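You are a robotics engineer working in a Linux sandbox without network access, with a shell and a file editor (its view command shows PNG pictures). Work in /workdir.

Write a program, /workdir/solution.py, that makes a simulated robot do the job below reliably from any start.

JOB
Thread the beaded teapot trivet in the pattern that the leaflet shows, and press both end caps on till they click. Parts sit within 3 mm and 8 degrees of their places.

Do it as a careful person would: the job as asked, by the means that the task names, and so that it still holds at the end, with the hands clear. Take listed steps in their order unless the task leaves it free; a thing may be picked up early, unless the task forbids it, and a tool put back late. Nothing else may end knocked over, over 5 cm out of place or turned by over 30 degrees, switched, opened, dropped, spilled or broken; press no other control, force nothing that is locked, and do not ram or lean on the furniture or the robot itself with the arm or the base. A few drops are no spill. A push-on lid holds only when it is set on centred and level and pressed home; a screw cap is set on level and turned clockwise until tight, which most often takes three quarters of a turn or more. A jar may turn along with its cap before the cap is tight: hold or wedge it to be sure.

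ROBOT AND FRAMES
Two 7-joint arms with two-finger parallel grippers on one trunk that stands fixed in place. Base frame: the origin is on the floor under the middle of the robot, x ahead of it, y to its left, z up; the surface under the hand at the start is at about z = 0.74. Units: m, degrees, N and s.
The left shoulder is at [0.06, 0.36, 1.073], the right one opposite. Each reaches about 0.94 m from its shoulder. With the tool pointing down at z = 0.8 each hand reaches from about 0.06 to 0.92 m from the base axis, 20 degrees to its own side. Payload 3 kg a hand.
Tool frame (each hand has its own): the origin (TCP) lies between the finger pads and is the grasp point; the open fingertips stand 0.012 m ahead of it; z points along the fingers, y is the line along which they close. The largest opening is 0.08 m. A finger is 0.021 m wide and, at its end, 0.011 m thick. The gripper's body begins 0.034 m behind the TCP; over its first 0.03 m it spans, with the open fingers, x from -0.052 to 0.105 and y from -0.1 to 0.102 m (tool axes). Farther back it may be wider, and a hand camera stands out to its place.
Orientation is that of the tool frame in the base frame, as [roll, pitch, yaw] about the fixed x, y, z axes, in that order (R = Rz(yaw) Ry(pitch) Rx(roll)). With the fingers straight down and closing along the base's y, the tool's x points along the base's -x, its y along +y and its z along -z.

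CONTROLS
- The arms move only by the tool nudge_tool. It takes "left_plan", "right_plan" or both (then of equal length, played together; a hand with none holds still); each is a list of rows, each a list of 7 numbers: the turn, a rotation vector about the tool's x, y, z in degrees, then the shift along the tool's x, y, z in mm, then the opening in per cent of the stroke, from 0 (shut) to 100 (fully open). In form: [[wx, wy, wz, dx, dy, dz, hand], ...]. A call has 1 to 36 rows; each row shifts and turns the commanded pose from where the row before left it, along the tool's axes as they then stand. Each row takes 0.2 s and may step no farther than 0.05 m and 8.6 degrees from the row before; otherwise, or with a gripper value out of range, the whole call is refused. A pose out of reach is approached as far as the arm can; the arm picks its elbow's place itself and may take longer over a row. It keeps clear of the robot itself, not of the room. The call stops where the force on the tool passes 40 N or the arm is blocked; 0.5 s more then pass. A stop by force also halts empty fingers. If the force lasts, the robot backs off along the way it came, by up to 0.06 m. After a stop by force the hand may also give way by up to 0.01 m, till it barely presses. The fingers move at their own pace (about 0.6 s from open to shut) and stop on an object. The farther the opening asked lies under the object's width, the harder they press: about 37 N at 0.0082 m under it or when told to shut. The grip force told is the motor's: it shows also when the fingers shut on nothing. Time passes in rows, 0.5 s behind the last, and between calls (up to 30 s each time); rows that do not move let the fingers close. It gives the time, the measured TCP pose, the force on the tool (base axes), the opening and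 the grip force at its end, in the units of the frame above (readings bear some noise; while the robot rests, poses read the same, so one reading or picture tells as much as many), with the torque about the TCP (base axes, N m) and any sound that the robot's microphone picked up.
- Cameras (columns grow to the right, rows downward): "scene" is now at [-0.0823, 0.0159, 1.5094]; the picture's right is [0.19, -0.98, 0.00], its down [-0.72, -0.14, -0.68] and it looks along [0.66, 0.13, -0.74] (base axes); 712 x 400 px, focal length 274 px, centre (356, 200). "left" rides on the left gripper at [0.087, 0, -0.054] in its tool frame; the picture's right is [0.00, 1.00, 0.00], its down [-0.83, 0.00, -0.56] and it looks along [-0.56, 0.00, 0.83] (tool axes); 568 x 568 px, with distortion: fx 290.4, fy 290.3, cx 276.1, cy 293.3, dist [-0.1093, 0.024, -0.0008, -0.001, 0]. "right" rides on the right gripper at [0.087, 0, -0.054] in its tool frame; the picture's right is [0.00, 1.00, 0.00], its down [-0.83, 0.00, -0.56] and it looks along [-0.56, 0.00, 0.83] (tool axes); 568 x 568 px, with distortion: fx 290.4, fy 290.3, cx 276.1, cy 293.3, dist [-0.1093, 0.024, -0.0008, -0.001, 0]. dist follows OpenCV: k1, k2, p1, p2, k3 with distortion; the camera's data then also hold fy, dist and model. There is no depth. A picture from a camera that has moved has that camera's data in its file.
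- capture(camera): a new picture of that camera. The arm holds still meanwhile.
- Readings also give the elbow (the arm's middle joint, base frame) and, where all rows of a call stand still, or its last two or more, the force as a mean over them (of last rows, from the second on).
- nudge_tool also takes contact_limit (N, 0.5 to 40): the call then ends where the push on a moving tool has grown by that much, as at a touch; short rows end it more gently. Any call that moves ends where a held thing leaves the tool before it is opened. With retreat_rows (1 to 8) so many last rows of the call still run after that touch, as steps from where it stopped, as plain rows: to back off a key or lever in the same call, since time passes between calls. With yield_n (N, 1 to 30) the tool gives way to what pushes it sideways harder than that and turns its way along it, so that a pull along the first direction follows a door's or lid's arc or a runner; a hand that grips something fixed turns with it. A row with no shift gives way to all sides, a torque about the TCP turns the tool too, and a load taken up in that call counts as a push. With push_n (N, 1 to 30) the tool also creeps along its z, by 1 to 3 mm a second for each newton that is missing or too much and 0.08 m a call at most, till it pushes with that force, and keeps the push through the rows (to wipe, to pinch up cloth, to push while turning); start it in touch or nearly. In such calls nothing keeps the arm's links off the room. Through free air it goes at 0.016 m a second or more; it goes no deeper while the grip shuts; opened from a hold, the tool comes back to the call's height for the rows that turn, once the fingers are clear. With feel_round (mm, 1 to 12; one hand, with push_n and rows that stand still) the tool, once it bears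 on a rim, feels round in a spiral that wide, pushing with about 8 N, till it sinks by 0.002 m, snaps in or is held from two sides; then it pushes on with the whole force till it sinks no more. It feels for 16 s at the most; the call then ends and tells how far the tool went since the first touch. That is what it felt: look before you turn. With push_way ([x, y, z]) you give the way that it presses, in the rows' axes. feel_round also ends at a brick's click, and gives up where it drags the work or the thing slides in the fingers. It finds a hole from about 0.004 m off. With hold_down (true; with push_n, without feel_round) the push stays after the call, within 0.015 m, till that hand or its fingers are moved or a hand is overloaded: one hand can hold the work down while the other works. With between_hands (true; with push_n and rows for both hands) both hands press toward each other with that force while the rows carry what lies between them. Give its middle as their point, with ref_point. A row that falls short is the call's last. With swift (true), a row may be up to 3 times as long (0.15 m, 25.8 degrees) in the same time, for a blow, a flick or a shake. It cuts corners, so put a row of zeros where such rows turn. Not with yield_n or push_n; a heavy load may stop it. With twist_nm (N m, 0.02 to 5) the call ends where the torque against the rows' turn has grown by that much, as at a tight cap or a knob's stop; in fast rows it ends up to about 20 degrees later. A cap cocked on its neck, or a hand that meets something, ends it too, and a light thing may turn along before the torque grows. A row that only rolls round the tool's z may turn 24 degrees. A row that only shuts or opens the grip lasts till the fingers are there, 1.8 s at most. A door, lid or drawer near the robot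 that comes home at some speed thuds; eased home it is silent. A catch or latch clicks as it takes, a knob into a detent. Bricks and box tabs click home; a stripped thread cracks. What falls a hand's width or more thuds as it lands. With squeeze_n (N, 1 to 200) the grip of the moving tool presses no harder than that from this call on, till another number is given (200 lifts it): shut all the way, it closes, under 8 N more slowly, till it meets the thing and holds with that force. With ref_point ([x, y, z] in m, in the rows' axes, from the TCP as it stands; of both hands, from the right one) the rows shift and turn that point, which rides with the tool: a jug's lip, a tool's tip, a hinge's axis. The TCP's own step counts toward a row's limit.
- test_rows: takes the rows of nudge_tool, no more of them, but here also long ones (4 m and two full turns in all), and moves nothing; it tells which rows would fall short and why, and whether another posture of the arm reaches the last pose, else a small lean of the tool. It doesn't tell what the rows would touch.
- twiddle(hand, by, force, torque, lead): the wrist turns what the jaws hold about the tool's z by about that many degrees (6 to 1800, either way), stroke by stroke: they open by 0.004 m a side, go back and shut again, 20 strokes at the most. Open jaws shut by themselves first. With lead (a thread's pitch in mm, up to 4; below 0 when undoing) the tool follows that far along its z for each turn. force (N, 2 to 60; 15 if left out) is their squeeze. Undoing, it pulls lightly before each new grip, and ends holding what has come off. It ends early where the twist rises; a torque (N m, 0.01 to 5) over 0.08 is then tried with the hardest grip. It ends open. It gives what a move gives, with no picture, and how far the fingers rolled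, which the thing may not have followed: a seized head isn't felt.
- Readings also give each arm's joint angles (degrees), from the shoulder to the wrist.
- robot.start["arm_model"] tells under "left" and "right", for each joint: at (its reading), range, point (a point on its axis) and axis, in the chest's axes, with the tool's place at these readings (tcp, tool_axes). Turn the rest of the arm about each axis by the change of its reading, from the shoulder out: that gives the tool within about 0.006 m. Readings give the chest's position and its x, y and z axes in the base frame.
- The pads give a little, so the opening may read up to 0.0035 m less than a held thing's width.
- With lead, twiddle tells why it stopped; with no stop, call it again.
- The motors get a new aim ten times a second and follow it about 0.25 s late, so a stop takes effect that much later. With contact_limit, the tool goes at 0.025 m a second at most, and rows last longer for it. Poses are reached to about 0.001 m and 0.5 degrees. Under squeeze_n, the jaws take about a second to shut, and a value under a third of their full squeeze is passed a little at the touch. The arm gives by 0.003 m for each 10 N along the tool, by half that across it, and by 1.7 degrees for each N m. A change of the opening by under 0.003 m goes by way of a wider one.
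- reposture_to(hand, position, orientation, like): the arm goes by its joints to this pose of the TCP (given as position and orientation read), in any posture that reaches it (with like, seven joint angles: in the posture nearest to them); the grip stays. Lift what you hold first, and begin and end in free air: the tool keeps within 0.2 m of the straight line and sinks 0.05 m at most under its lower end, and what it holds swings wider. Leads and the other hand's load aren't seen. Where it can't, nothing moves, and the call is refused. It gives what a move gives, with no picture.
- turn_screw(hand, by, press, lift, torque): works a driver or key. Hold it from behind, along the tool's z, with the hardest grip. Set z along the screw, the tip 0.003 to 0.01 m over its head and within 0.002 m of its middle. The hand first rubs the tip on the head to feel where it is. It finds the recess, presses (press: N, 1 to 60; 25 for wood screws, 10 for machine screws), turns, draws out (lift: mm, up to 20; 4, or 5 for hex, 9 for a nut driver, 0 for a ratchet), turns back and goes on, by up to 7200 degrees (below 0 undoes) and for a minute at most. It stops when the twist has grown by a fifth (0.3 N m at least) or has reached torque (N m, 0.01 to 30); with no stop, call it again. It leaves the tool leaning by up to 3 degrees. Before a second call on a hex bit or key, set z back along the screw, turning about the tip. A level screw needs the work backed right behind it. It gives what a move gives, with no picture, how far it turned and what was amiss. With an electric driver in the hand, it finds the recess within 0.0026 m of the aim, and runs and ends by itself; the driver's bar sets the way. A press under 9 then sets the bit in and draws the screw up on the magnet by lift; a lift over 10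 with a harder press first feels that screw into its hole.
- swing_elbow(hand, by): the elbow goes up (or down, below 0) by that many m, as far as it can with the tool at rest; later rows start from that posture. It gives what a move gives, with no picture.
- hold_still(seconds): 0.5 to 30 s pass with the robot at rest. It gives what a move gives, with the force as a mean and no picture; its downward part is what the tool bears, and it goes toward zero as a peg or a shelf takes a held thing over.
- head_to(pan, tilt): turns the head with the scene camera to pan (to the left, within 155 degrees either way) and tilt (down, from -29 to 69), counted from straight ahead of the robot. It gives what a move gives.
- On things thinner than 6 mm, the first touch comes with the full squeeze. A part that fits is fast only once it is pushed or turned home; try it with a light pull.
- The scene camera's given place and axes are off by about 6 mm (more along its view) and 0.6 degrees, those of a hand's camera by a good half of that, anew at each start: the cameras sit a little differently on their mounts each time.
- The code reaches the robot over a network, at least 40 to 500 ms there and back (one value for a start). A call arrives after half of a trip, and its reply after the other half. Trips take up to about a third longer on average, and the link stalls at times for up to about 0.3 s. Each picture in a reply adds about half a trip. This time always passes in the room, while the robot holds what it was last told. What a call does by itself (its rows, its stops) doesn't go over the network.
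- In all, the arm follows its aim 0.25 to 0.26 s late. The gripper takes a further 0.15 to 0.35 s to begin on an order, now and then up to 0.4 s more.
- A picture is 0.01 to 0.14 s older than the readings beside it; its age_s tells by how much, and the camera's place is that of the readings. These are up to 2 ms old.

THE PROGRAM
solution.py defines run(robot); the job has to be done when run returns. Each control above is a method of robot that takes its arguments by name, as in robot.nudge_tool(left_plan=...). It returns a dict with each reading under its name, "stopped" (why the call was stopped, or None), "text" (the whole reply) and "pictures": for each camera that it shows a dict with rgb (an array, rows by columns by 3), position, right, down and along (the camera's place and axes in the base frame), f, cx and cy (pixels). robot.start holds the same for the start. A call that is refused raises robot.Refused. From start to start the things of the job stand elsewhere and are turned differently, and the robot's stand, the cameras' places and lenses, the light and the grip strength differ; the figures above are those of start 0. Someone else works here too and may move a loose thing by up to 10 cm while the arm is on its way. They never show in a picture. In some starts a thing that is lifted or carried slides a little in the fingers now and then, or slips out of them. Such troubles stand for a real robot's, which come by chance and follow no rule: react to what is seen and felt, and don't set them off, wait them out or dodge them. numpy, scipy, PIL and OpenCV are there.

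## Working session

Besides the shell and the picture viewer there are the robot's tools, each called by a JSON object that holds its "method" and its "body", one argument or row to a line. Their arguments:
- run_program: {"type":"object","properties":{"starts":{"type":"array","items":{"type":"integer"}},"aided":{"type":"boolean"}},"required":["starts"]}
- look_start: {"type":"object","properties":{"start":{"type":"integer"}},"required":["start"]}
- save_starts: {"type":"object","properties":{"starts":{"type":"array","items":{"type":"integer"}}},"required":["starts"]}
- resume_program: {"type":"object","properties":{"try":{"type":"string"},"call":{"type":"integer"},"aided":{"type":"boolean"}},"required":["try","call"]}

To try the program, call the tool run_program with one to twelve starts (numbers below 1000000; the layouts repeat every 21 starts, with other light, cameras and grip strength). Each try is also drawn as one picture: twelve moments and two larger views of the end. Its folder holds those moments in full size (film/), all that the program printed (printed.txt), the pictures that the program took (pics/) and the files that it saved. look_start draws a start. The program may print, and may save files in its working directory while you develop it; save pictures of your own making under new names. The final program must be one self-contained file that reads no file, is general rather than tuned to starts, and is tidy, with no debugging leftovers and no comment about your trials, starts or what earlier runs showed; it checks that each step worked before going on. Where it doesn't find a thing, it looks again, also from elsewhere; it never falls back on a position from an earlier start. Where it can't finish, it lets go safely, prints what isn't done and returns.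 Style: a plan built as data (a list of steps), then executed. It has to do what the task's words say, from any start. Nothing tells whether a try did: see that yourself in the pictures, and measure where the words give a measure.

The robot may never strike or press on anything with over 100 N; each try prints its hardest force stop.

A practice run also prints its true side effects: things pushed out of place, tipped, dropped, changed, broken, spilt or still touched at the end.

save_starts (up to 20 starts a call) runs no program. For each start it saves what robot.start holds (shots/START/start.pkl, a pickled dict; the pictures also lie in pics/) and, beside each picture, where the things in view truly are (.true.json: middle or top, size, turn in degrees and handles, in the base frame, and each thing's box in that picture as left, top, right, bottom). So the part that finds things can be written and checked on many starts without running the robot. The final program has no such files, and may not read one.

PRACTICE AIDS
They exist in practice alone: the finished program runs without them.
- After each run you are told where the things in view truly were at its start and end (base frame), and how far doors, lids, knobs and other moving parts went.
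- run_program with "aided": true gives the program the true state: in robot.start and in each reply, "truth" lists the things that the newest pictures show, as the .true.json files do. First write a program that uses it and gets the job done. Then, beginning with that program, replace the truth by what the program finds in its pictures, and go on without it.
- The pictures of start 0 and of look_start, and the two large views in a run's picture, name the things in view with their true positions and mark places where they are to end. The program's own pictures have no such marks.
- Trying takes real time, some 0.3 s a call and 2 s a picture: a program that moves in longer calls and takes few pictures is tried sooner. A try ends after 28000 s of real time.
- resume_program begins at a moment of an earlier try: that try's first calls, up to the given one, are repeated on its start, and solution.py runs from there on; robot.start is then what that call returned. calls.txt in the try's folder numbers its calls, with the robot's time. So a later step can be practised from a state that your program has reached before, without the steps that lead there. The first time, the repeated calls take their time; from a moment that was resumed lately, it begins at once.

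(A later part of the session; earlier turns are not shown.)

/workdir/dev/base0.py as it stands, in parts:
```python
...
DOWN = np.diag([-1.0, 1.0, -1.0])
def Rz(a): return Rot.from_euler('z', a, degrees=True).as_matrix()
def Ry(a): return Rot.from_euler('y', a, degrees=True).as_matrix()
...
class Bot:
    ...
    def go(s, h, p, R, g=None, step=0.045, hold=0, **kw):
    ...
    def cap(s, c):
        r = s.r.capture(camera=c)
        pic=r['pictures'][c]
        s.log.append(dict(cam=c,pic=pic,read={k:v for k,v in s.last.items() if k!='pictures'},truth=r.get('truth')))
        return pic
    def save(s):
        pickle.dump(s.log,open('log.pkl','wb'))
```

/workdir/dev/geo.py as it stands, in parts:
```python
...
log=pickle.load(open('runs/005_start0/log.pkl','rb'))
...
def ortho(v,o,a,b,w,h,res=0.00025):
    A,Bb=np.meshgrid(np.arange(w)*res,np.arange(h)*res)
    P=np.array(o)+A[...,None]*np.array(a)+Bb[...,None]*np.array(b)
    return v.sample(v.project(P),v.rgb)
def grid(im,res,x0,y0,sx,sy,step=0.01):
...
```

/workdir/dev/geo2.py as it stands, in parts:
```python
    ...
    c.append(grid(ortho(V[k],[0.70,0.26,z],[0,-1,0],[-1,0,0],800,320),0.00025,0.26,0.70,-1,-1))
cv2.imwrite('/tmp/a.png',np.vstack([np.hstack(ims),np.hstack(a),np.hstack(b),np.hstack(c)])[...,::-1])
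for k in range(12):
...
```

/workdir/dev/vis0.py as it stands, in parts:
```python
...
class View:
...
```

View /tmp/l0.png

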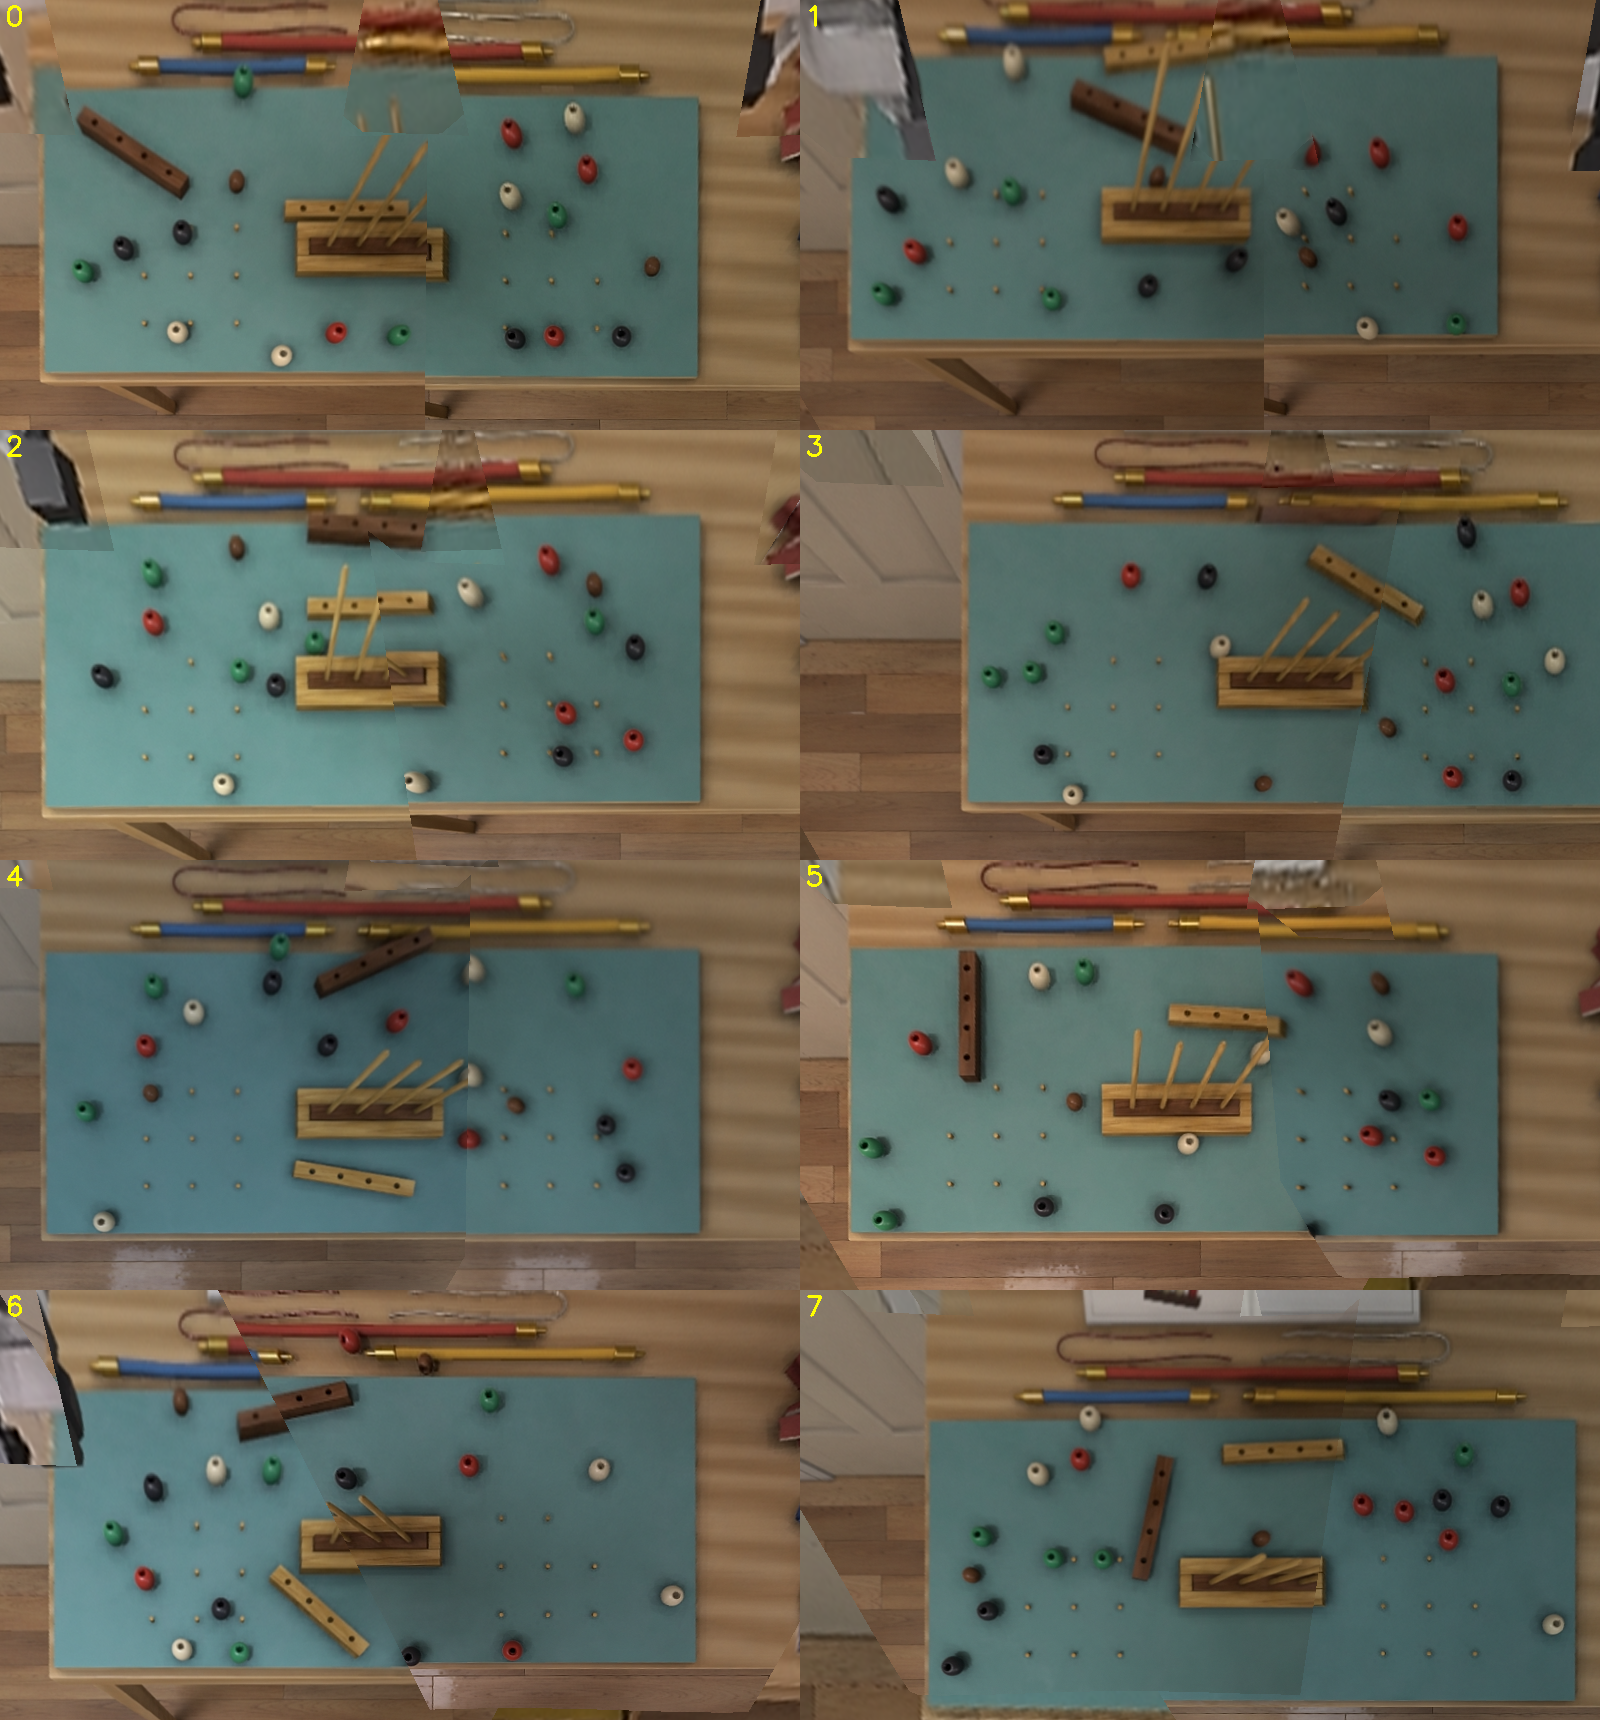

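View /tmp/l1.png

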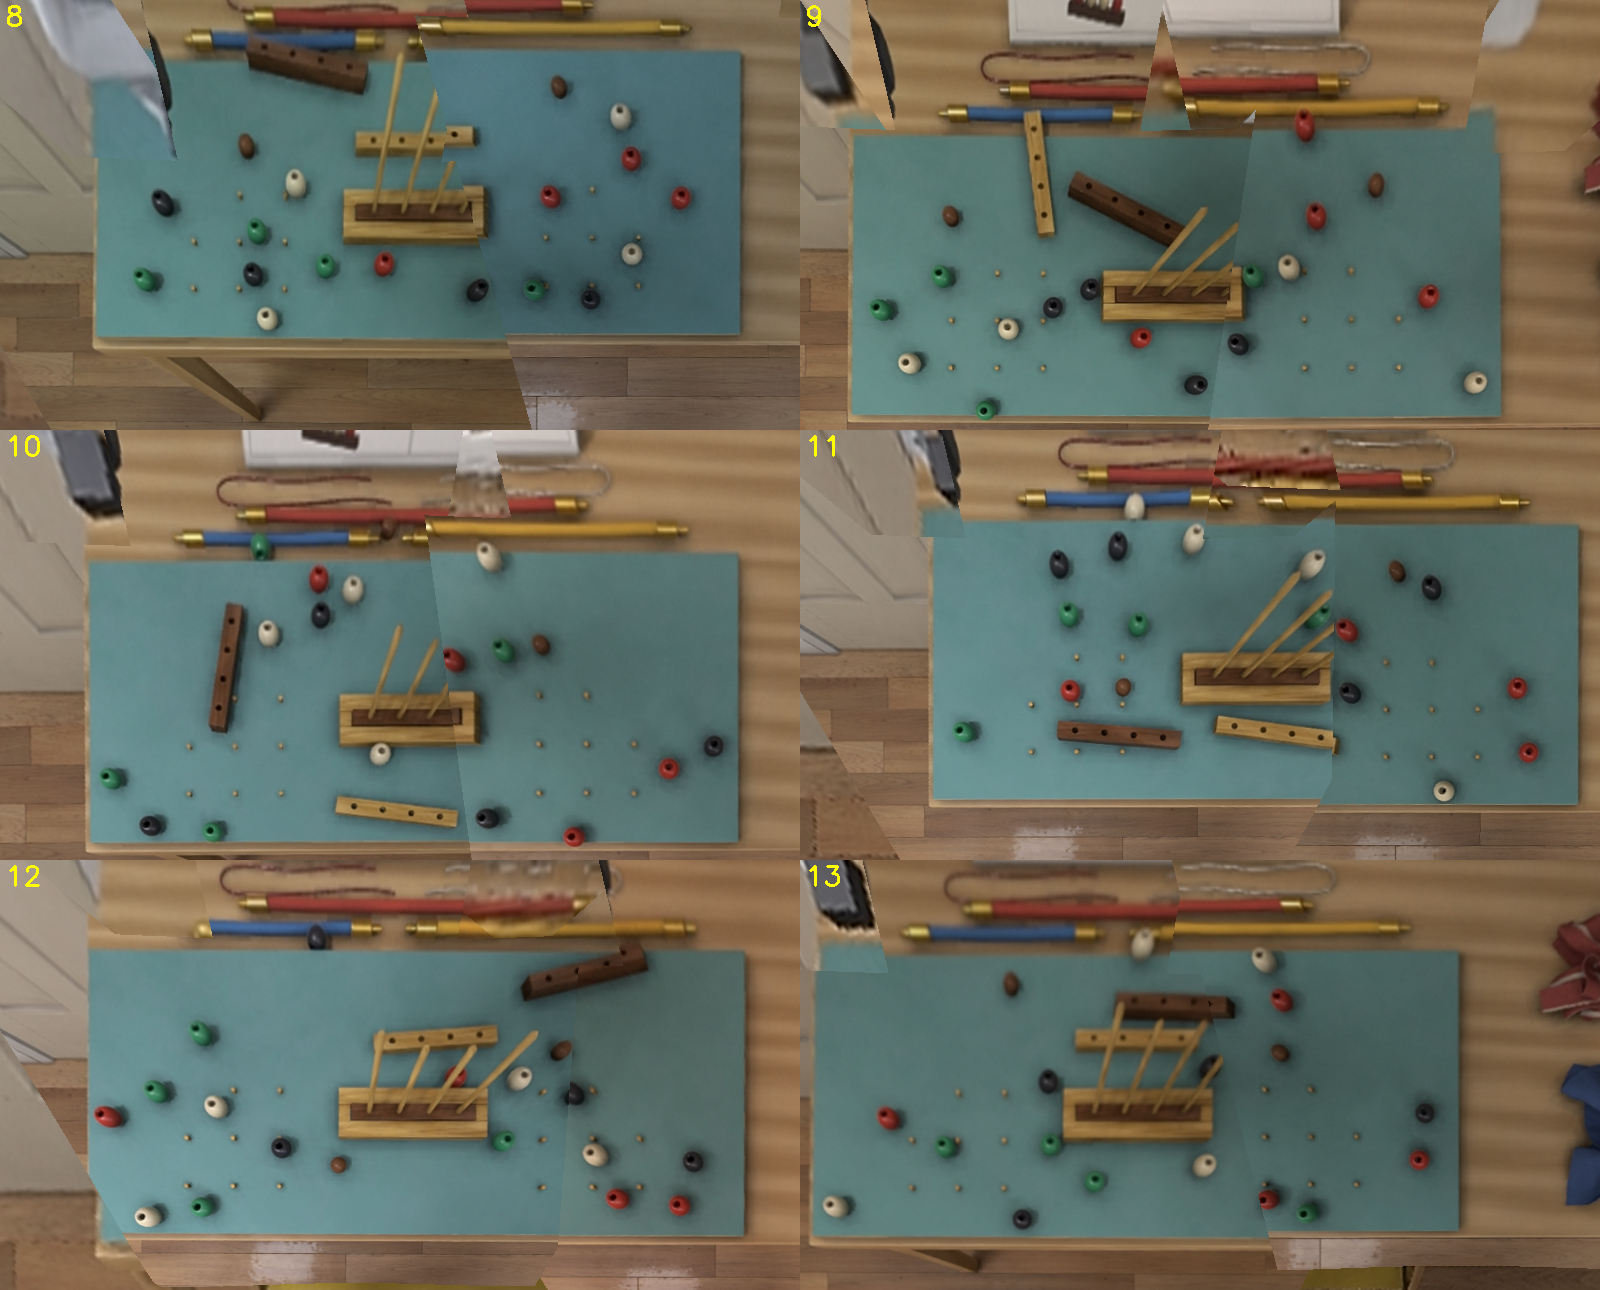

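View /tmp/l2.png

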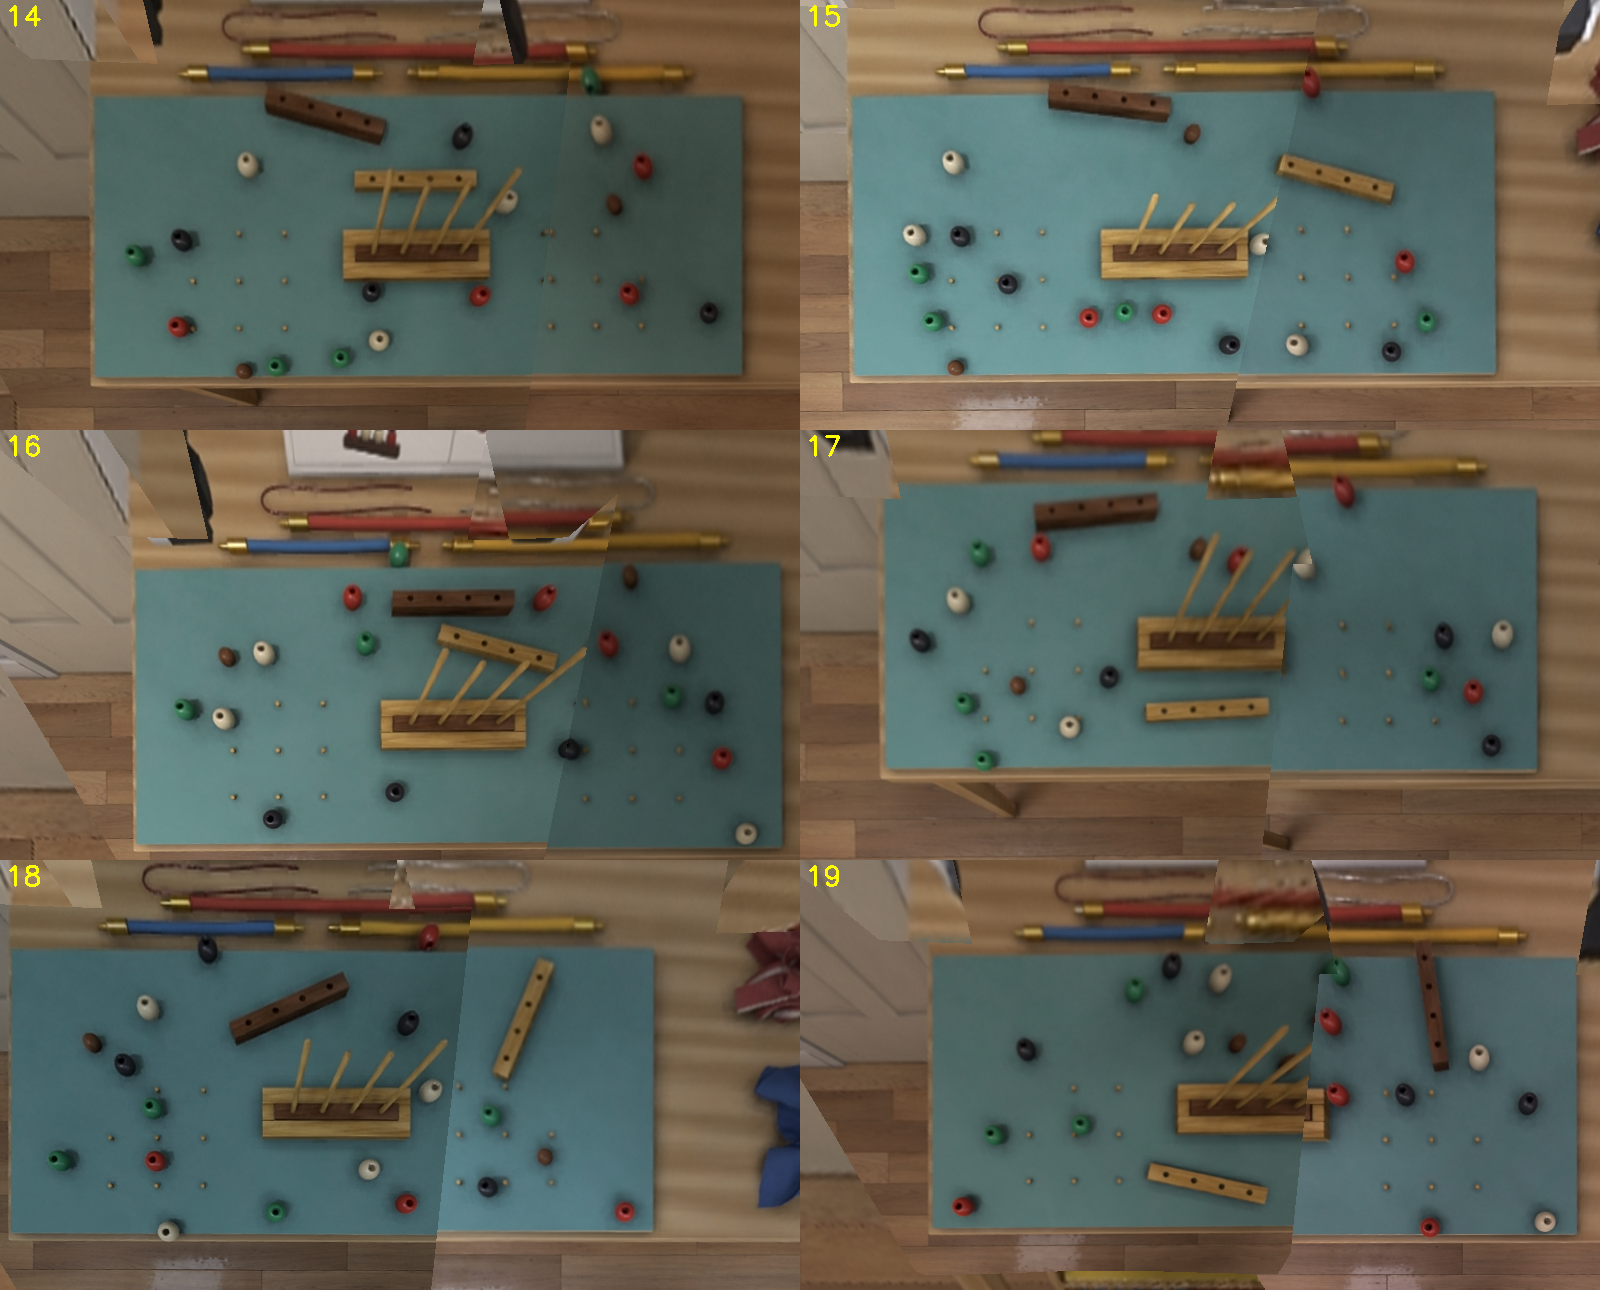

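```bash
cd /workdir; cat dev/base0.py > solution.py; cat >> solution.py <<'EOF'

NOM=np.array([0.0868,0,-0.0538])
def run(robot):
    b = Bot(robot); h='left'
    b.go('right',[0.45,-0.35,1.05],DOWN)
    def true():
        pic=b.cap(h); Rc=np.column_stack([pic['right'],pic['down'],pic['along']])
        s,c=0.5621,0.8271
        R=Rc@np.column_stack([[0,1,0],[-c,0,-s],[-s,0,c]]).T
        return pic['position']-R@NOM,R
    def fine(p,R):
        b.go(h,p,R)
        q,Rq=true(); print('   true err',np.round((q-p)*1000,1),np.round(np.degrees(Rot.from_matrix(Rq@R.T).as_rotvec()),2))
        return p-q
    def tr(name):
        for t in b.last.get('truth') or []:
            if name in t['name']: print('    ',t)
    def extra():
        print('    ',[l for l in b.last['text'].split('\n') if not any(l.startswith(k) for k in ('time','left_','right_','chest','head','left joints'))])
    rods=[np.array([0.6555,y,z]) for y,z in ((0.2095,0.894),(0.1735,0.880),(0.1375,0.880),(0.1015,0.894))]
    for P,k,dx in (((0.55,0.198),0,0),((0.522,0.265),1,0.002),((0.547,0.121),2,0.0035)):
        P=np.array([*P,0.765])
        b.go(h,[*P[:2],0.95],DOWN,g=50)
        e=fine(P+[0,0,0.03],DOWN)
        b.go(h,P+e,DOWN); b.cap(h)
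        b.last=robot.nudge_tool(left_plan=[[0,0,0,0,0,0,0]],squeeze_n=15); b.grip[h]=0; print(b.last['left_finger_gap'],b.last['left_gripper_force']); b.cap(h)
        b.go(h,[*P[:2],0.93],DOWN)
        T=rods[k]+[dx,0,0.013+0.006]
        b.go(h,[*T[:2],0.93],DOWN)
        e=fine(T,DOWN)
        b.go(h,T+e-[0,0,0.025],DOWN,contact_limit=4); extra(); b.cap(h)
        b.go(h,b.cmd[h][0],DOWN,g=45,hold=2); extra(); b.cap(h)
        b.go(h,[*T[:2],0.95],DOWN)
    # dark bar
    P=np.array([0.773,0.447,0.765]); R=Rz(56)@DOWN
    b.go(h,[*P[:2],0.95],R,g=50)
    e=fine(P+[0,0,0.03],R)
    b.go(h,P+e,R); b.cap(h)
    b.last=robot.nudge_tool(left_plan=[[0,0,0,0,0,0,0]],squeeze_n=200); b.grip[h]=0; print(b.last['left_finger_gap'],b.last['left_gripper_force']); b.cap(h)
    b.go(h,[*P[:2],0.93],R); b.cap(h)
    R=Rz(90)@DOWN
    T=np.array([0.6555,0.1555,0.894+0.013+0.005])
    b.go(h,[*T[:2],0.93],R)
    e=fine(T,R)
    b.go(h,T+e-[0,0,0.036],R,contact_limit=5); extra(); b.cap(h)
    b.go(h,b.cmd[h][0],R,g=45,hold=2); extra(); b.cap(h)
    b.go(h,[*T[:2],0.95],R)
    # cap
    P=np.array([0.738,0.32,0.765])
    b.go(h,[*P[:2],0.95],DOWN,g=50)
    e=fine(P+[0,0,0.03],DOWN)
    b.go(h,P+e,DOWN); b.cap(h)
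    b.last=robot.nudge_tool(left_plan=[[0,0,0,0,0,0,0]],squeeze_n=200); b.grip[h]=0; print(b.last['left_finger_gap'],b.last['left_gripper_force']); b.cap(h)
    b.go(h,[*P[:2],0.93],DOWN)
    T=rods[0]+[0,0,0.013+0.004]
    b.go(h,[*T[:2],0.93],DOWN)
    e=fine(T,DOWN)
    for i in range(1,10):
        b.go(h,T+e-[0,0,0.002+0.002*i],DOWN,hold=2); extra()
        if b.last['left_contact_force'][2]>25: break
    b.cap(h)
    b.go(h,b.cmd[h][0],DOWN,g=45,hold=2); extra(); b.cap(h)
    b.go(h,[*T[:2],0.95],DOWN)
    b.go(h,[0.58,0.16,0.92],Ry(-30)@DOWN,g=100); b.cap(h)
    b.save()
EOF
```

```text
(no output)
```

{"method": "run_program", "body": {
  "starts": [0],
  "aided": true
}}

```text
start 0: the program ran to its end; ended at 102 s after 92 calls; force stops 4, the hardest at 44 N; side effects: none; picture: runs/006_start0/film.png
truly, at the start (base frame, m): large red bead middle [0.803, -0.02, 0.763], turned 3.0 degrees; large cream bead middle [0.822, -0.098, 0.763], turned 24.0 degrees; large cream bead middle [0.725, -0.019, 0.763], turned 94.0 degrees; large red bead middle [0.55, 0.198, 0.763], turned -131.0 degrees; large black bead middle [0.549, -0.025, 0.763], turned -174.0 degrees; large green bead middle [0.547, 0.121, 0.763], turned 129.0 degrees; large green bead middle [0.702, -0.077, 0.763], turned 80.0 degrees; large black bead middle [0.552, -0.157, 0.763], turned -24.0 degrees; large black bead middle [0.654, 0.459, 0.763], turned 112.0 degrees; large green bead middle [0.857, 0.312, 0.763], turned -44.0 degrees; large green bead middle [0.626, 0.509, 0.763], turned 163.0 degrees; large black bead middle [0.673, 0.387, 0.763], turned 71.0 degrees; large red bead middle [0.552, -0.074, 0.763], turned -139.0 degrees; large cream bead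 middle [0.522, 0.265, 0.763], turned -96.0 degrees; large cream bead middle [0.551, 0.393, 0.763], turned 155.0 degrees; large red bead middle [0.759, -0.114, 0.763], turned 21.0 degrees
truly, at the end (base frame, m): large red bead middle [0.803, -0.02, 0.763], turned 2.0 degrees; large cream bead middle [0.822, -0.098, 0.763], turned 24.0 degrees; large cream bead middle [0.725, -0.019, 0.763], turned 94.0 degrees; large red bead middle [0.758, 0.447, 0.799], turned -82.0 degrees; large black bead middle [0.549, -0.025, 0.763], turned -174.0 degrees; large green bead middle [0.547, 0.122, 0.763], turned 130.0 degrees; large green bead middle [0.702, -0.077, 0.763], turned 80.0 degrees; large black bead middle [0.552, -0.157, 0.763], turned -24.0 degrees; large green bead middle [0.857, 0.312, 0.763], turned -44.0 degrees; large green bead middle [0.626, 0.509, 0.763], turned 163.0 degrees; large black bead middle [0.673, 0.387, 0.763], turned 71.0 degrees; large red bead middle [0.552, -0.074, 0.763], turned -139.0 degrees; large cream bead middle [0.787, 0.426, 0.793], turned -48.0 degrees; large cream bead middle [0.551, 0.393, 0.763], turned 155.0 degrees; large red bead middle [0.759, -0.114, 0.763], turned 21.0 degrees; thin pale bar middle [0.704, 0.184, 0.757], turned -90.0 degrees
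 [-0.2  0.3  0. ] None t 76.5 F [-1.3, 0.3, -0.6] gap 0.0399 0.1
   true err [ 1.1  0.7 -2.8] [ 0.22  0.25 -0.01]
go left [0.7369 0.3193 0.7678] err [-0.2 -0.1 -1. ] [-0.2  0.3  0. ] None t 77.9 F [-0.1, 0.2, -0.5] gap 0.0399 0.1
0.0189 37.1
go left [0.738 0.32  0.93 ] err [ 1.6 -0.2 -0.2] [-0.2  0.4 -0.1] None t 81.7 F [-0.5, 0.1, -0.5] gap 0.0189 36.8
go left [0.6555 0.2095 0.93  ] err [-0.1  1.6 -0.7] [-0.3  0.2 -0.1] None t 83.2 F [0.0, -0.1, -1.1] gap 0.0189 36.8
go left [0.6555 0.2095 0.911 ] err [-1.3  0.  -1.6] [-0.2  0.2 -0.1] None t 84.1 F [-0.2, -1.0, 0.4] gap 0.0189 37.1
   true err [-0.5  0.3 -2.9] [0.21 0.24 0.01]
go left [0.656  0.2092 0.9099] err [-1.   0.  -1.1] [-0.2  0.3 -0.1] None t 85.8 F [-0.2, 0.6, -1.2] gap 0.0189 37.2
     ['stops so far: 4, the hardest at 44 N']
go left [0.656  0.2092 0.9079] err [-0.1  0.3 -0.6] [-0.2  0.3 -0.1] None t 87.2 F [-0.6, -0.6, -0.1] gap 0.0189 37.2
     ['stops so far: 4, the hardest at 44 N']
go left [0.656  0.2092 0.9059] err [-0.9  0.  -1. ] [-0.2  0.3  0. ] None t 88.5 F [0.9, 0.2, -0.4] gap 0.0189 37.0
     ['stops so far: 4, the hardest at 44 N']
go left [0.656  0.2092 0.9039] err [-0.9  0.1  0.2] [-0.2  0.3 -0.1] None t 89.9 F [0.0, 0.6, 1.3] gap 0.0189 36.8
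     ['stops so far: 4, the hardest at 44 N']
go left [0.656  0.2092 0.9019] err [ 0.3  0.  -0.6] [-0.2  0.3 -0.1] None t 91.2 F [-0.4, 0.0, 0.1] gap 0.0189 36.6
     ['stops so far: 4, the hardest at 44 N']
go left [0.656  0.2092 0.8999] err [-0.5 -0.1 -0.3] [-0.2  0.3 -0.1] None t 92.6 F [-0.4, -0.9, 0.9] gap 0.0189 36.8
     ['stops so far: 4, the hardest at 44 N']
go left [0.656  0.2092 0.8979] err [-0.4  0.3 -0.4] [-0.2  0.3 -0.1] None t 94.0 F [0.2, 0.5, 0.7] gap 0.0189 37.0
     ['stops so far: 4, the hardest at 44 N']
go left [0.656  0.2092 0.8959] err [-0.4  0.1 -0.3] [-0.2  0.3 -0.1] None t 95.3 F [0.2, 0.0, -0.3] gap 0.0189 37.1
     ['stops so far: 4, the hardest at 44 N']
go left [0.656  0.2092 0.8939] err [-0.3  0.  -0.3] [-0.2  0.3 -0.1] None t 96.6 F [0.0, 0.2, -0.4] gap 0.0189 36.8
     ['stops so far: 4, the hardest at 44 N']
go left [0.656  0.2092 0.8939] err [-0.3  0.  -0.2] [-0.2  0.3 -0.1] None t 98.7 F [0.7, 0.2, 0.3] gap 0.0356 0.0
     ['heard: thud', 'stops so far: 4, the hardest at 44 N']
go left [0.6555 0.2095 0.95  ] err [-1.1 -0.8  0.6] [-0.2  0.3  0. ] None t 100.2 F [0.1, -1.0, -0.5] gap 0.0356 0.0
go left [0.58 0.16 0.92] err [-2.4  0.1  2.3] [-0.05 -0.1  -0.09] None t 101.8 F [0.3, 0.6, 0.5] gap 0.0799 0.0
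```

```bash
cd /workdir; head -62 runs/006_start0/printed.txt | cut -c1-260; cat > dev/sheet.py <<'EOF'
import sys,glob,cv2,numpy as np,os
# sheet.py run i0 i1 [cols] [scale] [crop x0,y0,x1,y1]
run=glob.glob(f'/workdir/runs/{int(sys.argv[1]):03d}_*')[0]
fs=sorted(glob.glob(run+'/pics/*.png'),key=lambda f:(int(os.path.basename(f).split('_')[0]),f))[3:]
sel=sys.argv[2]
if ':' in sel:
    a,b=sel.split(':'); idx=list(range(len(fs)))[slice(int(a) if a else None,int(b) if b else None)]
else: idx=[int(x) for x in sel.split(',')]
cols=int(sys.argv[3]) if len(sys.argv)>3 else 4
sc=float(sys.argv[4]) if len(sys.argv)>4 else 0.65
crop=[int(x) for x in sys.argv[5].split(',')] if len(sys.argv)>5 else None
ims=[]
for i in idx:
    im=cv2.imread(fs[i])
    if 'scene' not in fs[i]: im=im[::-1,::-1]
    else: im=cv2.resize(im,(568,568))
    if crop: im=im[crop[1]:crop[3],crop[0]:crop[2]]
    im=cv2.resize(im,None,fx=sc,fy=sc,interpolation=cv2.INTER_AREA if sc<1 else cv2.INTER_CUBIC)
    cv2.putText(im,f'{i} {os.path.basename(fs[i])[:-4]}',(3,14),0,0.5,(0,255,255),1); ims.append(im)
while len(ims)%cols: ims.append(np.zeros_like(ims[0]))
cv2.imwrite('/tmp/a.png',np.vstack([np.hstack(ims[i:i+cols]) for i in range(0,len(ims),cols)]))
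print(len(fs))
EOF
python3 dev/sheet.py 6 0:20 5 0.6
```

```text
go right [ 0.45 -0.35  1.05] err [-0.3 -0.6  0.1] [-0.2  0.  -0.1] None t 1.7 F [0.0, -0.4, -0.6] gap 0.08 0.0
go left [0.55  0.198 0.95 ] err [-2.7  0.1  1.1] [-0.2  0.1  0. ] None t 3.2 F [-0.6, 0.9, 0.2] gap 0.0399 0.1
go left [0.55  0.198 0.795] err [-0.4 -1.8 -0.4] [ 0.   0.1 -0. ] None t 4.8 F [0.1, -0.2, -0.3] gap 0.0399 0.0
   true err [ 0.3 -1.  -1.4] [-0.    0.02 -0.02]
go left [0.5497 0.199  0.7664] err [ 2.2 -1.8  0.5] [0.  0.  0.1] None t 6.1 F [-0.3, 0.2, 0.9] gap 0.0399 0.1
0.0237 13.7
go left [0.55  0.198 0.93 ] err [-2.2  0.1  0.8] [ 0. -0. -0.] None t 10.5 F [0.8, -0.4, -0.8] gap 0.0237 14.5
go left [0.6555 0.2095 0.93  ] err [ 0.1  0.4 -2.3] [ 0. -0. -0.] None t 11.9 F [0.9, 0.4, -0.4] gap 0.0237 13.9
go left [0.6555 0.2095 0.913 ] err [-0.6 -0.5 -1. ] [ 0. -0. -0.] None t 12.9 F [-1.2, -1.3, 0.1] gap 0.0237 13.9
   true err [ 0.1  0.2 -1.8] [-0.02 -0.06 -0.05]
go left [0.6554 0.2093 0.8898] err [-0.7 -0.3 -0. ] [ 0. -0. -0.] None t 14.9 F [-0.8, -0.5, 0.9] gap 0.0237 14.4
     []
go left [0.6554 0.2093 0.8898] err [-0.7 -0.2 -0.6] [ 0. -0. -0.] None t 16.8 F [0.1, -0.7, 0.1] gap 0.0356 0.0
     []
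go left [0.6555 0.2095 0.95  ] err [0.1 0.  1. ] [ 0. -0. -0.] None t 18.3 F [0.4, 0.6, -0.7] gap 0.0356 0.1
go left [0.522 0.265 0.95 ] err [-0.6  0.1 -1.4] [ 0. -0. -0.] None t 20.6 F [0.0, 0.3, -1.3] gap 0.0395 0.0
go left [0.522 0.265 0.795] err [ 2.1 -0.1 -0.2] [ 0. -0. -0.] None t 22.1 F [0.4, -0.2, -0.3] gap 0.0395 0.0
   true err [ 2.6  0.2 -2. ] [-0.01 -0.05 -0.07]
go left [0.5194 0.2648 0.767 ] err [ 1.8 -0.2  0.3] [ 0. -0. -0.] None t 23.4 F [-0.4, 0.0, 0.3] gap 0.0395 0.0
0.0239 12.7
go left [0.522 0.265 0.93 ] err [-0.3 -0.2 -0.2] [ 0. -0. -0.] None t 27.6 F [0.6, -0.3, -0.8] gap 0.0239 12.6
go left [0.6575 0.1735 0.93  ] err [-0.2  0.   0.8] [ 0. -0. -0.] None t 29.9 F [0.3, -0.3, 0.1] gap 0.0239 12.9
go left [0.6575 0.1735 0.899 ] err [0.  0.3 1. ] [ 0. -0. -0.] None t 31.0 F [0.6, -0.5, -0.2] gap 0.0239 13.2
   true err [0.8 0.7 0.1] [-0.02 -0.08 -0.04]
go left [0.6567 0.1728 0.8739] err [ 0.1  0.  13.9] [ 0. -0. -0.] stopped in row 1 (left hand): the force on the tool changed by as much as was asked; the commanded pose now lies on the row's line, as far along as the tool got t 32.9 F [-0.3, -0.5, -1.5] gap 0
     ["stopped in row 1 (left hand): the force on the tool changed by as much as was asked; the commanded pose now lies on the row's line, as far along as the tool got"]
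go left [0.6568 0.1728 0.8878] err [0.1 0.  0. ] [ 0. -0. -0.] None t 35.0 F [-0.1, 0.1, -0.5] gap 0.0345 0.0
     []
go left [0.6575 0.1735 0.95  ] err [-0.4 -1.  -0.9] [ 0. -0. -0.] None t 37.3 F [0.2, 0.3, 0.2] gap 0.0347 0.0
go left [0.547 0.121 0.95 ] err [ 1.  -2.1 -0.7] [-0.  -0.1 -0. ] None t 38.8 F [0.6, -0.5, 0.4] gap 0.0366 0.0
go left [0.547 0.121 0.795] err [  7.3  -4.7 103.8] [ 0.5 -1.   0.1] stopped in row 4 (left hand): the force on the tool passed its limit at 44 N (the readings are from after the stop); the commanded pose is now the measured one t 40.1 F [0.6, 0.2, 3.2] gap 0.
   true err [  7.8  -3.9 103. ] [-0.58 -1.1  -0.14]
go left [0.5392 0.1249 0.662 ] err [ 19.1 -11.  236. ] [ 0.8  -1.9   0.21] stopped in row 2 (left hand): the force on the tool passed its limit at 40 N (the readings are from after the stop); the commanded pose is now the measured one t 41.5 F [0.1, -0.6, 4.1]
0.0051 16.4
go left [0.547 0.121 0.93 ] err [-2.   1.6 -1.9] [-0.2 -0.   0.2] None t 46.3 F [0.4, -0.1, -0.8] gap 0.0051 15.6
go left [0.659  0.1375 0.93  ] err [-0.2  3.  -0.8] [-0.1  0.1  0.2] None t 47.6 F [-0.2, -0.4, -0.2] gap 0.0051 15.6
go left [0.659  0.1375 0.899 ] err [0.6 0.9 0.4] [-0.1 -0.1  0.2] None t 48.6 F [-0.5, 0.2, 0.5] gap 0.0051 15.8
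   true err [ 1.4  2.  -3. ] [ 0.14 -0.   -0.26]
go left [0.6576 0.1355 0.877 ] err [ 1.9  2.3 11.9] [-0.1 -0.   0.2] stopped in row 1 (left hand): the force on the tool changed by as much as was asked; the commanded pose now lies on the row's line, as far along as the tool got t 50.5 F [0.4, 0.5, 0.0] gap 0
     ['stops so far: 2, the hardest at 44 N', "stopped in row 1 (left hand): the force on the tool changed by as much as was asked; the commanded pose now lies on the row's line, as far along as the tool got"]
go left [0.6595 0.1378 0.8889] err [-1.3 -0.2  0. ] [-0.   0.  -0.3] None t 52.6 F [0.6, -0.5, 1.2] gap 0.0241 0.1
     ['stops so far: 2, the hardest at 44 N']
go left [0.659  0.1375 0.95  ] err [-1.   1.  -1.4] [-0.1  0.  -0.3] None t 54.2 F [1.3, -0.2, -0.7] gap 0.0241 0.1
go left [0.773 0.447 0.95 ] err [-2.9  0.6 -0.8] [ 0.2  0.4 -0.4] None t 56.5 F [-0.7, -0.2, 0.3] gap 0.0241 0.1
go left [0.773 0.447 0.795] err [-1.8  0.6 97. ] [ 0.1  0.2 -0.2] stopped in row 3 (left hand): the force on the tool passed its limit at 40 N (the readings are from after the stop); the commanded pose is now the measured one t 57.8 F [-0.6, 0.5, 2.3] gap 0.02
   true err [-1.2  1.3 95.8] [-0.24 -0.02  0.14]
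go left [0.7742 0.4457 0.6692] err [  2.5   2.6 220.7] [ 1.2  -0.5  -0.09] stopped in row 2 (left hand): the force on the tool passed its limit at 44 N (the readings are from after the stop); the commanded pose is now the measured one t 59.2 F [-0.1, 0.3, 3.7]
0.0002 26.5
go left [0.773 0.447 0.93 ] err [-1.6  1.5 -2. ] [-0.2  0.2 -0.1] None t 62.2 F [-0.3, -0.2, 0.1] gap 0.0002 25.8
go left [0.6555 0.1555 0.93  ] err [-0.6 -0.1 -1.5] [-0.4 -0.4 -0.3] None t 64.7 F [-0.6, 0.4, -0.1] gap 0.0002 26.1
go left [0.6555 0.1555 0.912 ] err [-0.4  0.  -1. ] [-0.4 -0.2 -0.1] None t 65.7 F [-0.8, 0.3, 0.5] gap 0.0002 25.8
   true err [ 0.2  0.7 -2.1] [0.16 0.42 0.03]
go left [0.6553 0.1548 0.8781] err [ 0.3 -0.7 -0.6] [-0.4 -0.2 -0.1] None t 68.1 F [-0.1, -0.1, -0.2] gap 0.0002 25.7
     ['stops so far: 4, the hardest at 44 N']
go left [0.6553 0.1548 0.8781] err [ 0.2 -0.7 -0.6] [-0.4 -0.2 -0. ] None t 70.2 F [-0.2, 0.3, 0.9] gap 0.0357 0.1
     ['stops so far: 4, the hardest at 44 N']
go left [0.6555 0.1555 0.95  ] err [ 0.1 -0.9 -0.8] [-0.3 -0.1 -0. ] None t 71.7 F [1.0, -0.2, -1.6] gap 0.0357 0.1
go left [0.738 0.32  0.95 ] err [ 0.  -0.8 -2.4] [-0.2  0.3  0.2] None t 74.8 F [0.4, -0.3, -0.2] gap 0.0399 0.0
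go left [0.738 0.32  0.795] err [ 0.5  0.  -2.1] [-0.2  0.3  0. ] None t 76.5 F [-1.3, 0.3, -0.6] gap 0.0399 0.1
   true err [ 1.1  0.7 -2.8] [ 0.22  0.25 -0.01]
go left [0.7369 0.3193 0.7678] err [-0.2 -0.1 -1. ] [-0.2  0.3  0. ] None t 77.9 F [-0.1, 0.2, -0.5] gap 0.0399 0.1
0.0189 37.1
32
```

View /tmp/a.png

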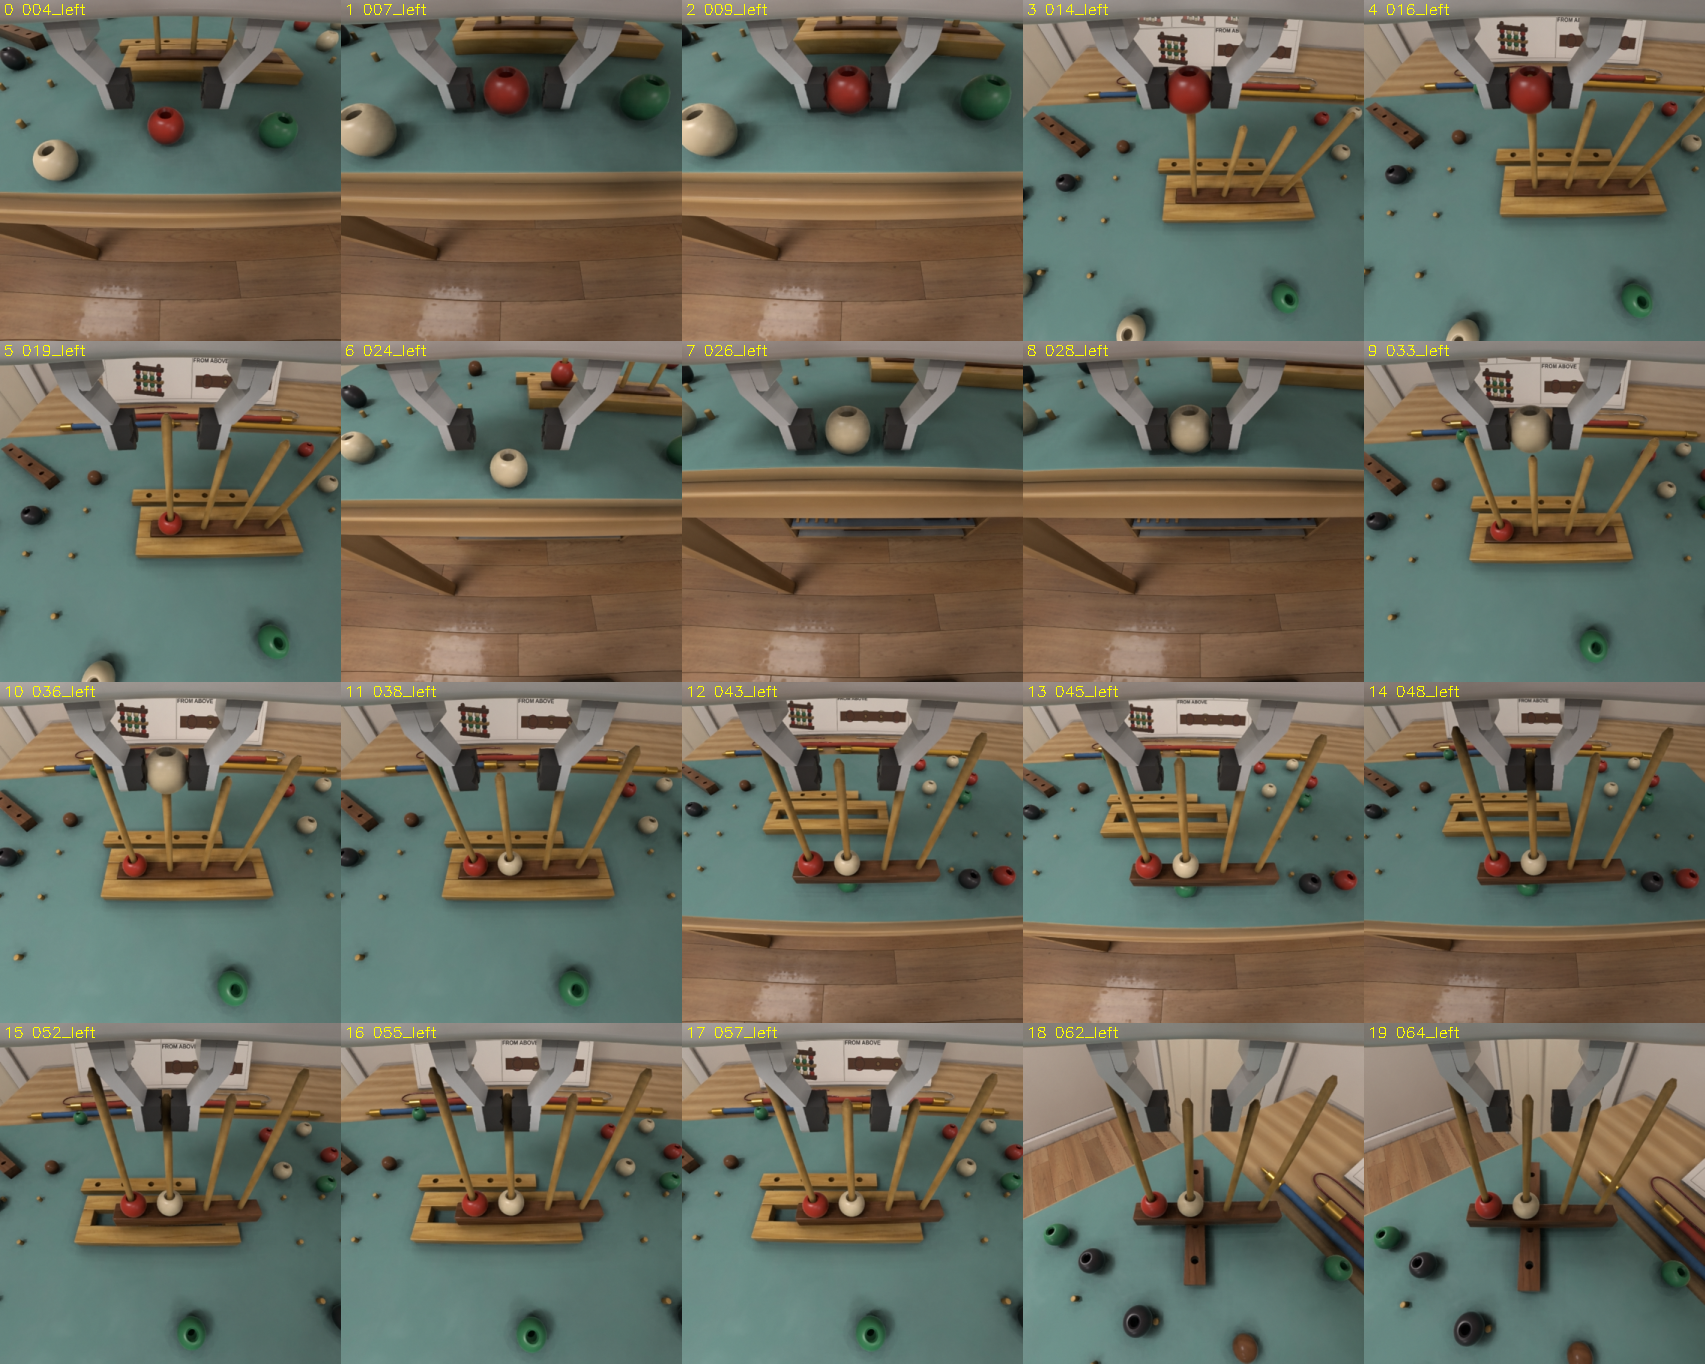

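```bash
cd /workdir; cat > dev/geo3.py <<'EOF'
import sys; sys.path.insert(0,'dev')
from geo import *
L=pickle.load(open('runs/006_start0/log.pkl','rb'))
NOM=np.array([0.087,0,-0.054]); s,c=0.5621,0.8271
M=np.column_stack([[0,1,0],[-c,0,-s],[-s,0,c]])
def toolview(e):
    return View(e['pic'],M@Rot.from_rotvec(np.radians([0.26,-0.03,0.13])).as_matrix(),NOM+M@np.array([-4.22,-1.39,0.96])/1000)
res=0.000125
ims=[grid(ortho(toolview(L[k]),[x,0.05,-0.04],[0,-1,0],[0,0,1],800,500,res),res,0.05,-0.04,-1,1,0.005) for k,x in ((6,0.009),(3,0.009),(3,0.0),(9,0))]
print([L[k]['read']['left_finger_gap'] for k in (6,3,9)])
cv2.imwrite('/tmp/a.png',np.vstack([np.hstack(ims[:2]),np.hstack(ims[2:])])[...,::-1])
# hand from the side
import json
from PIL import Image
def load(f):
    d=json.load(open(f+'.json')); d['rgb']=np.array(Image.open(f+'.png').convert('RGB')); v=View(d)
    return View(d,v.R@Rot.from_rotvec(np.radians([0.07,0.07,-0.26])).as_matrix(),v.p+v.R@np.array([-1.01,4.34,0.81])/1000)
res=0.0005
a=grid(ortho(load('runs/004_start0/pics/041_right'),[0.601-0.15,0.1506,1.051+0.26],[1,0,0],[0,0,-1],600,600,res),res,0.15,0.26,-1,-1)
b=grid(ortho(load('runs/004_start0/pics/043_right'),[0.5985-0.15,0.15-0.01,1.049+0.26],[1,0,0],[0,0,-1],600,600,res),res,0.15,0.26,-1,-1)
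c=grid(ortho(load('runs/004_start0/pics/041_right'),[0.601-0.15,0.1506-0.09,1.051+0.26],[1,0,0],[0,0,-1],600,600,res),res,0.15,0.26,-1,-1)
cv2.imwrite('/tmp/b.png',np.hstack([a,b,c])[...,::-1])
EOF
python3 dev/geo3.py
```

```text
[0.0395, 0.0237, 0.0239]
```

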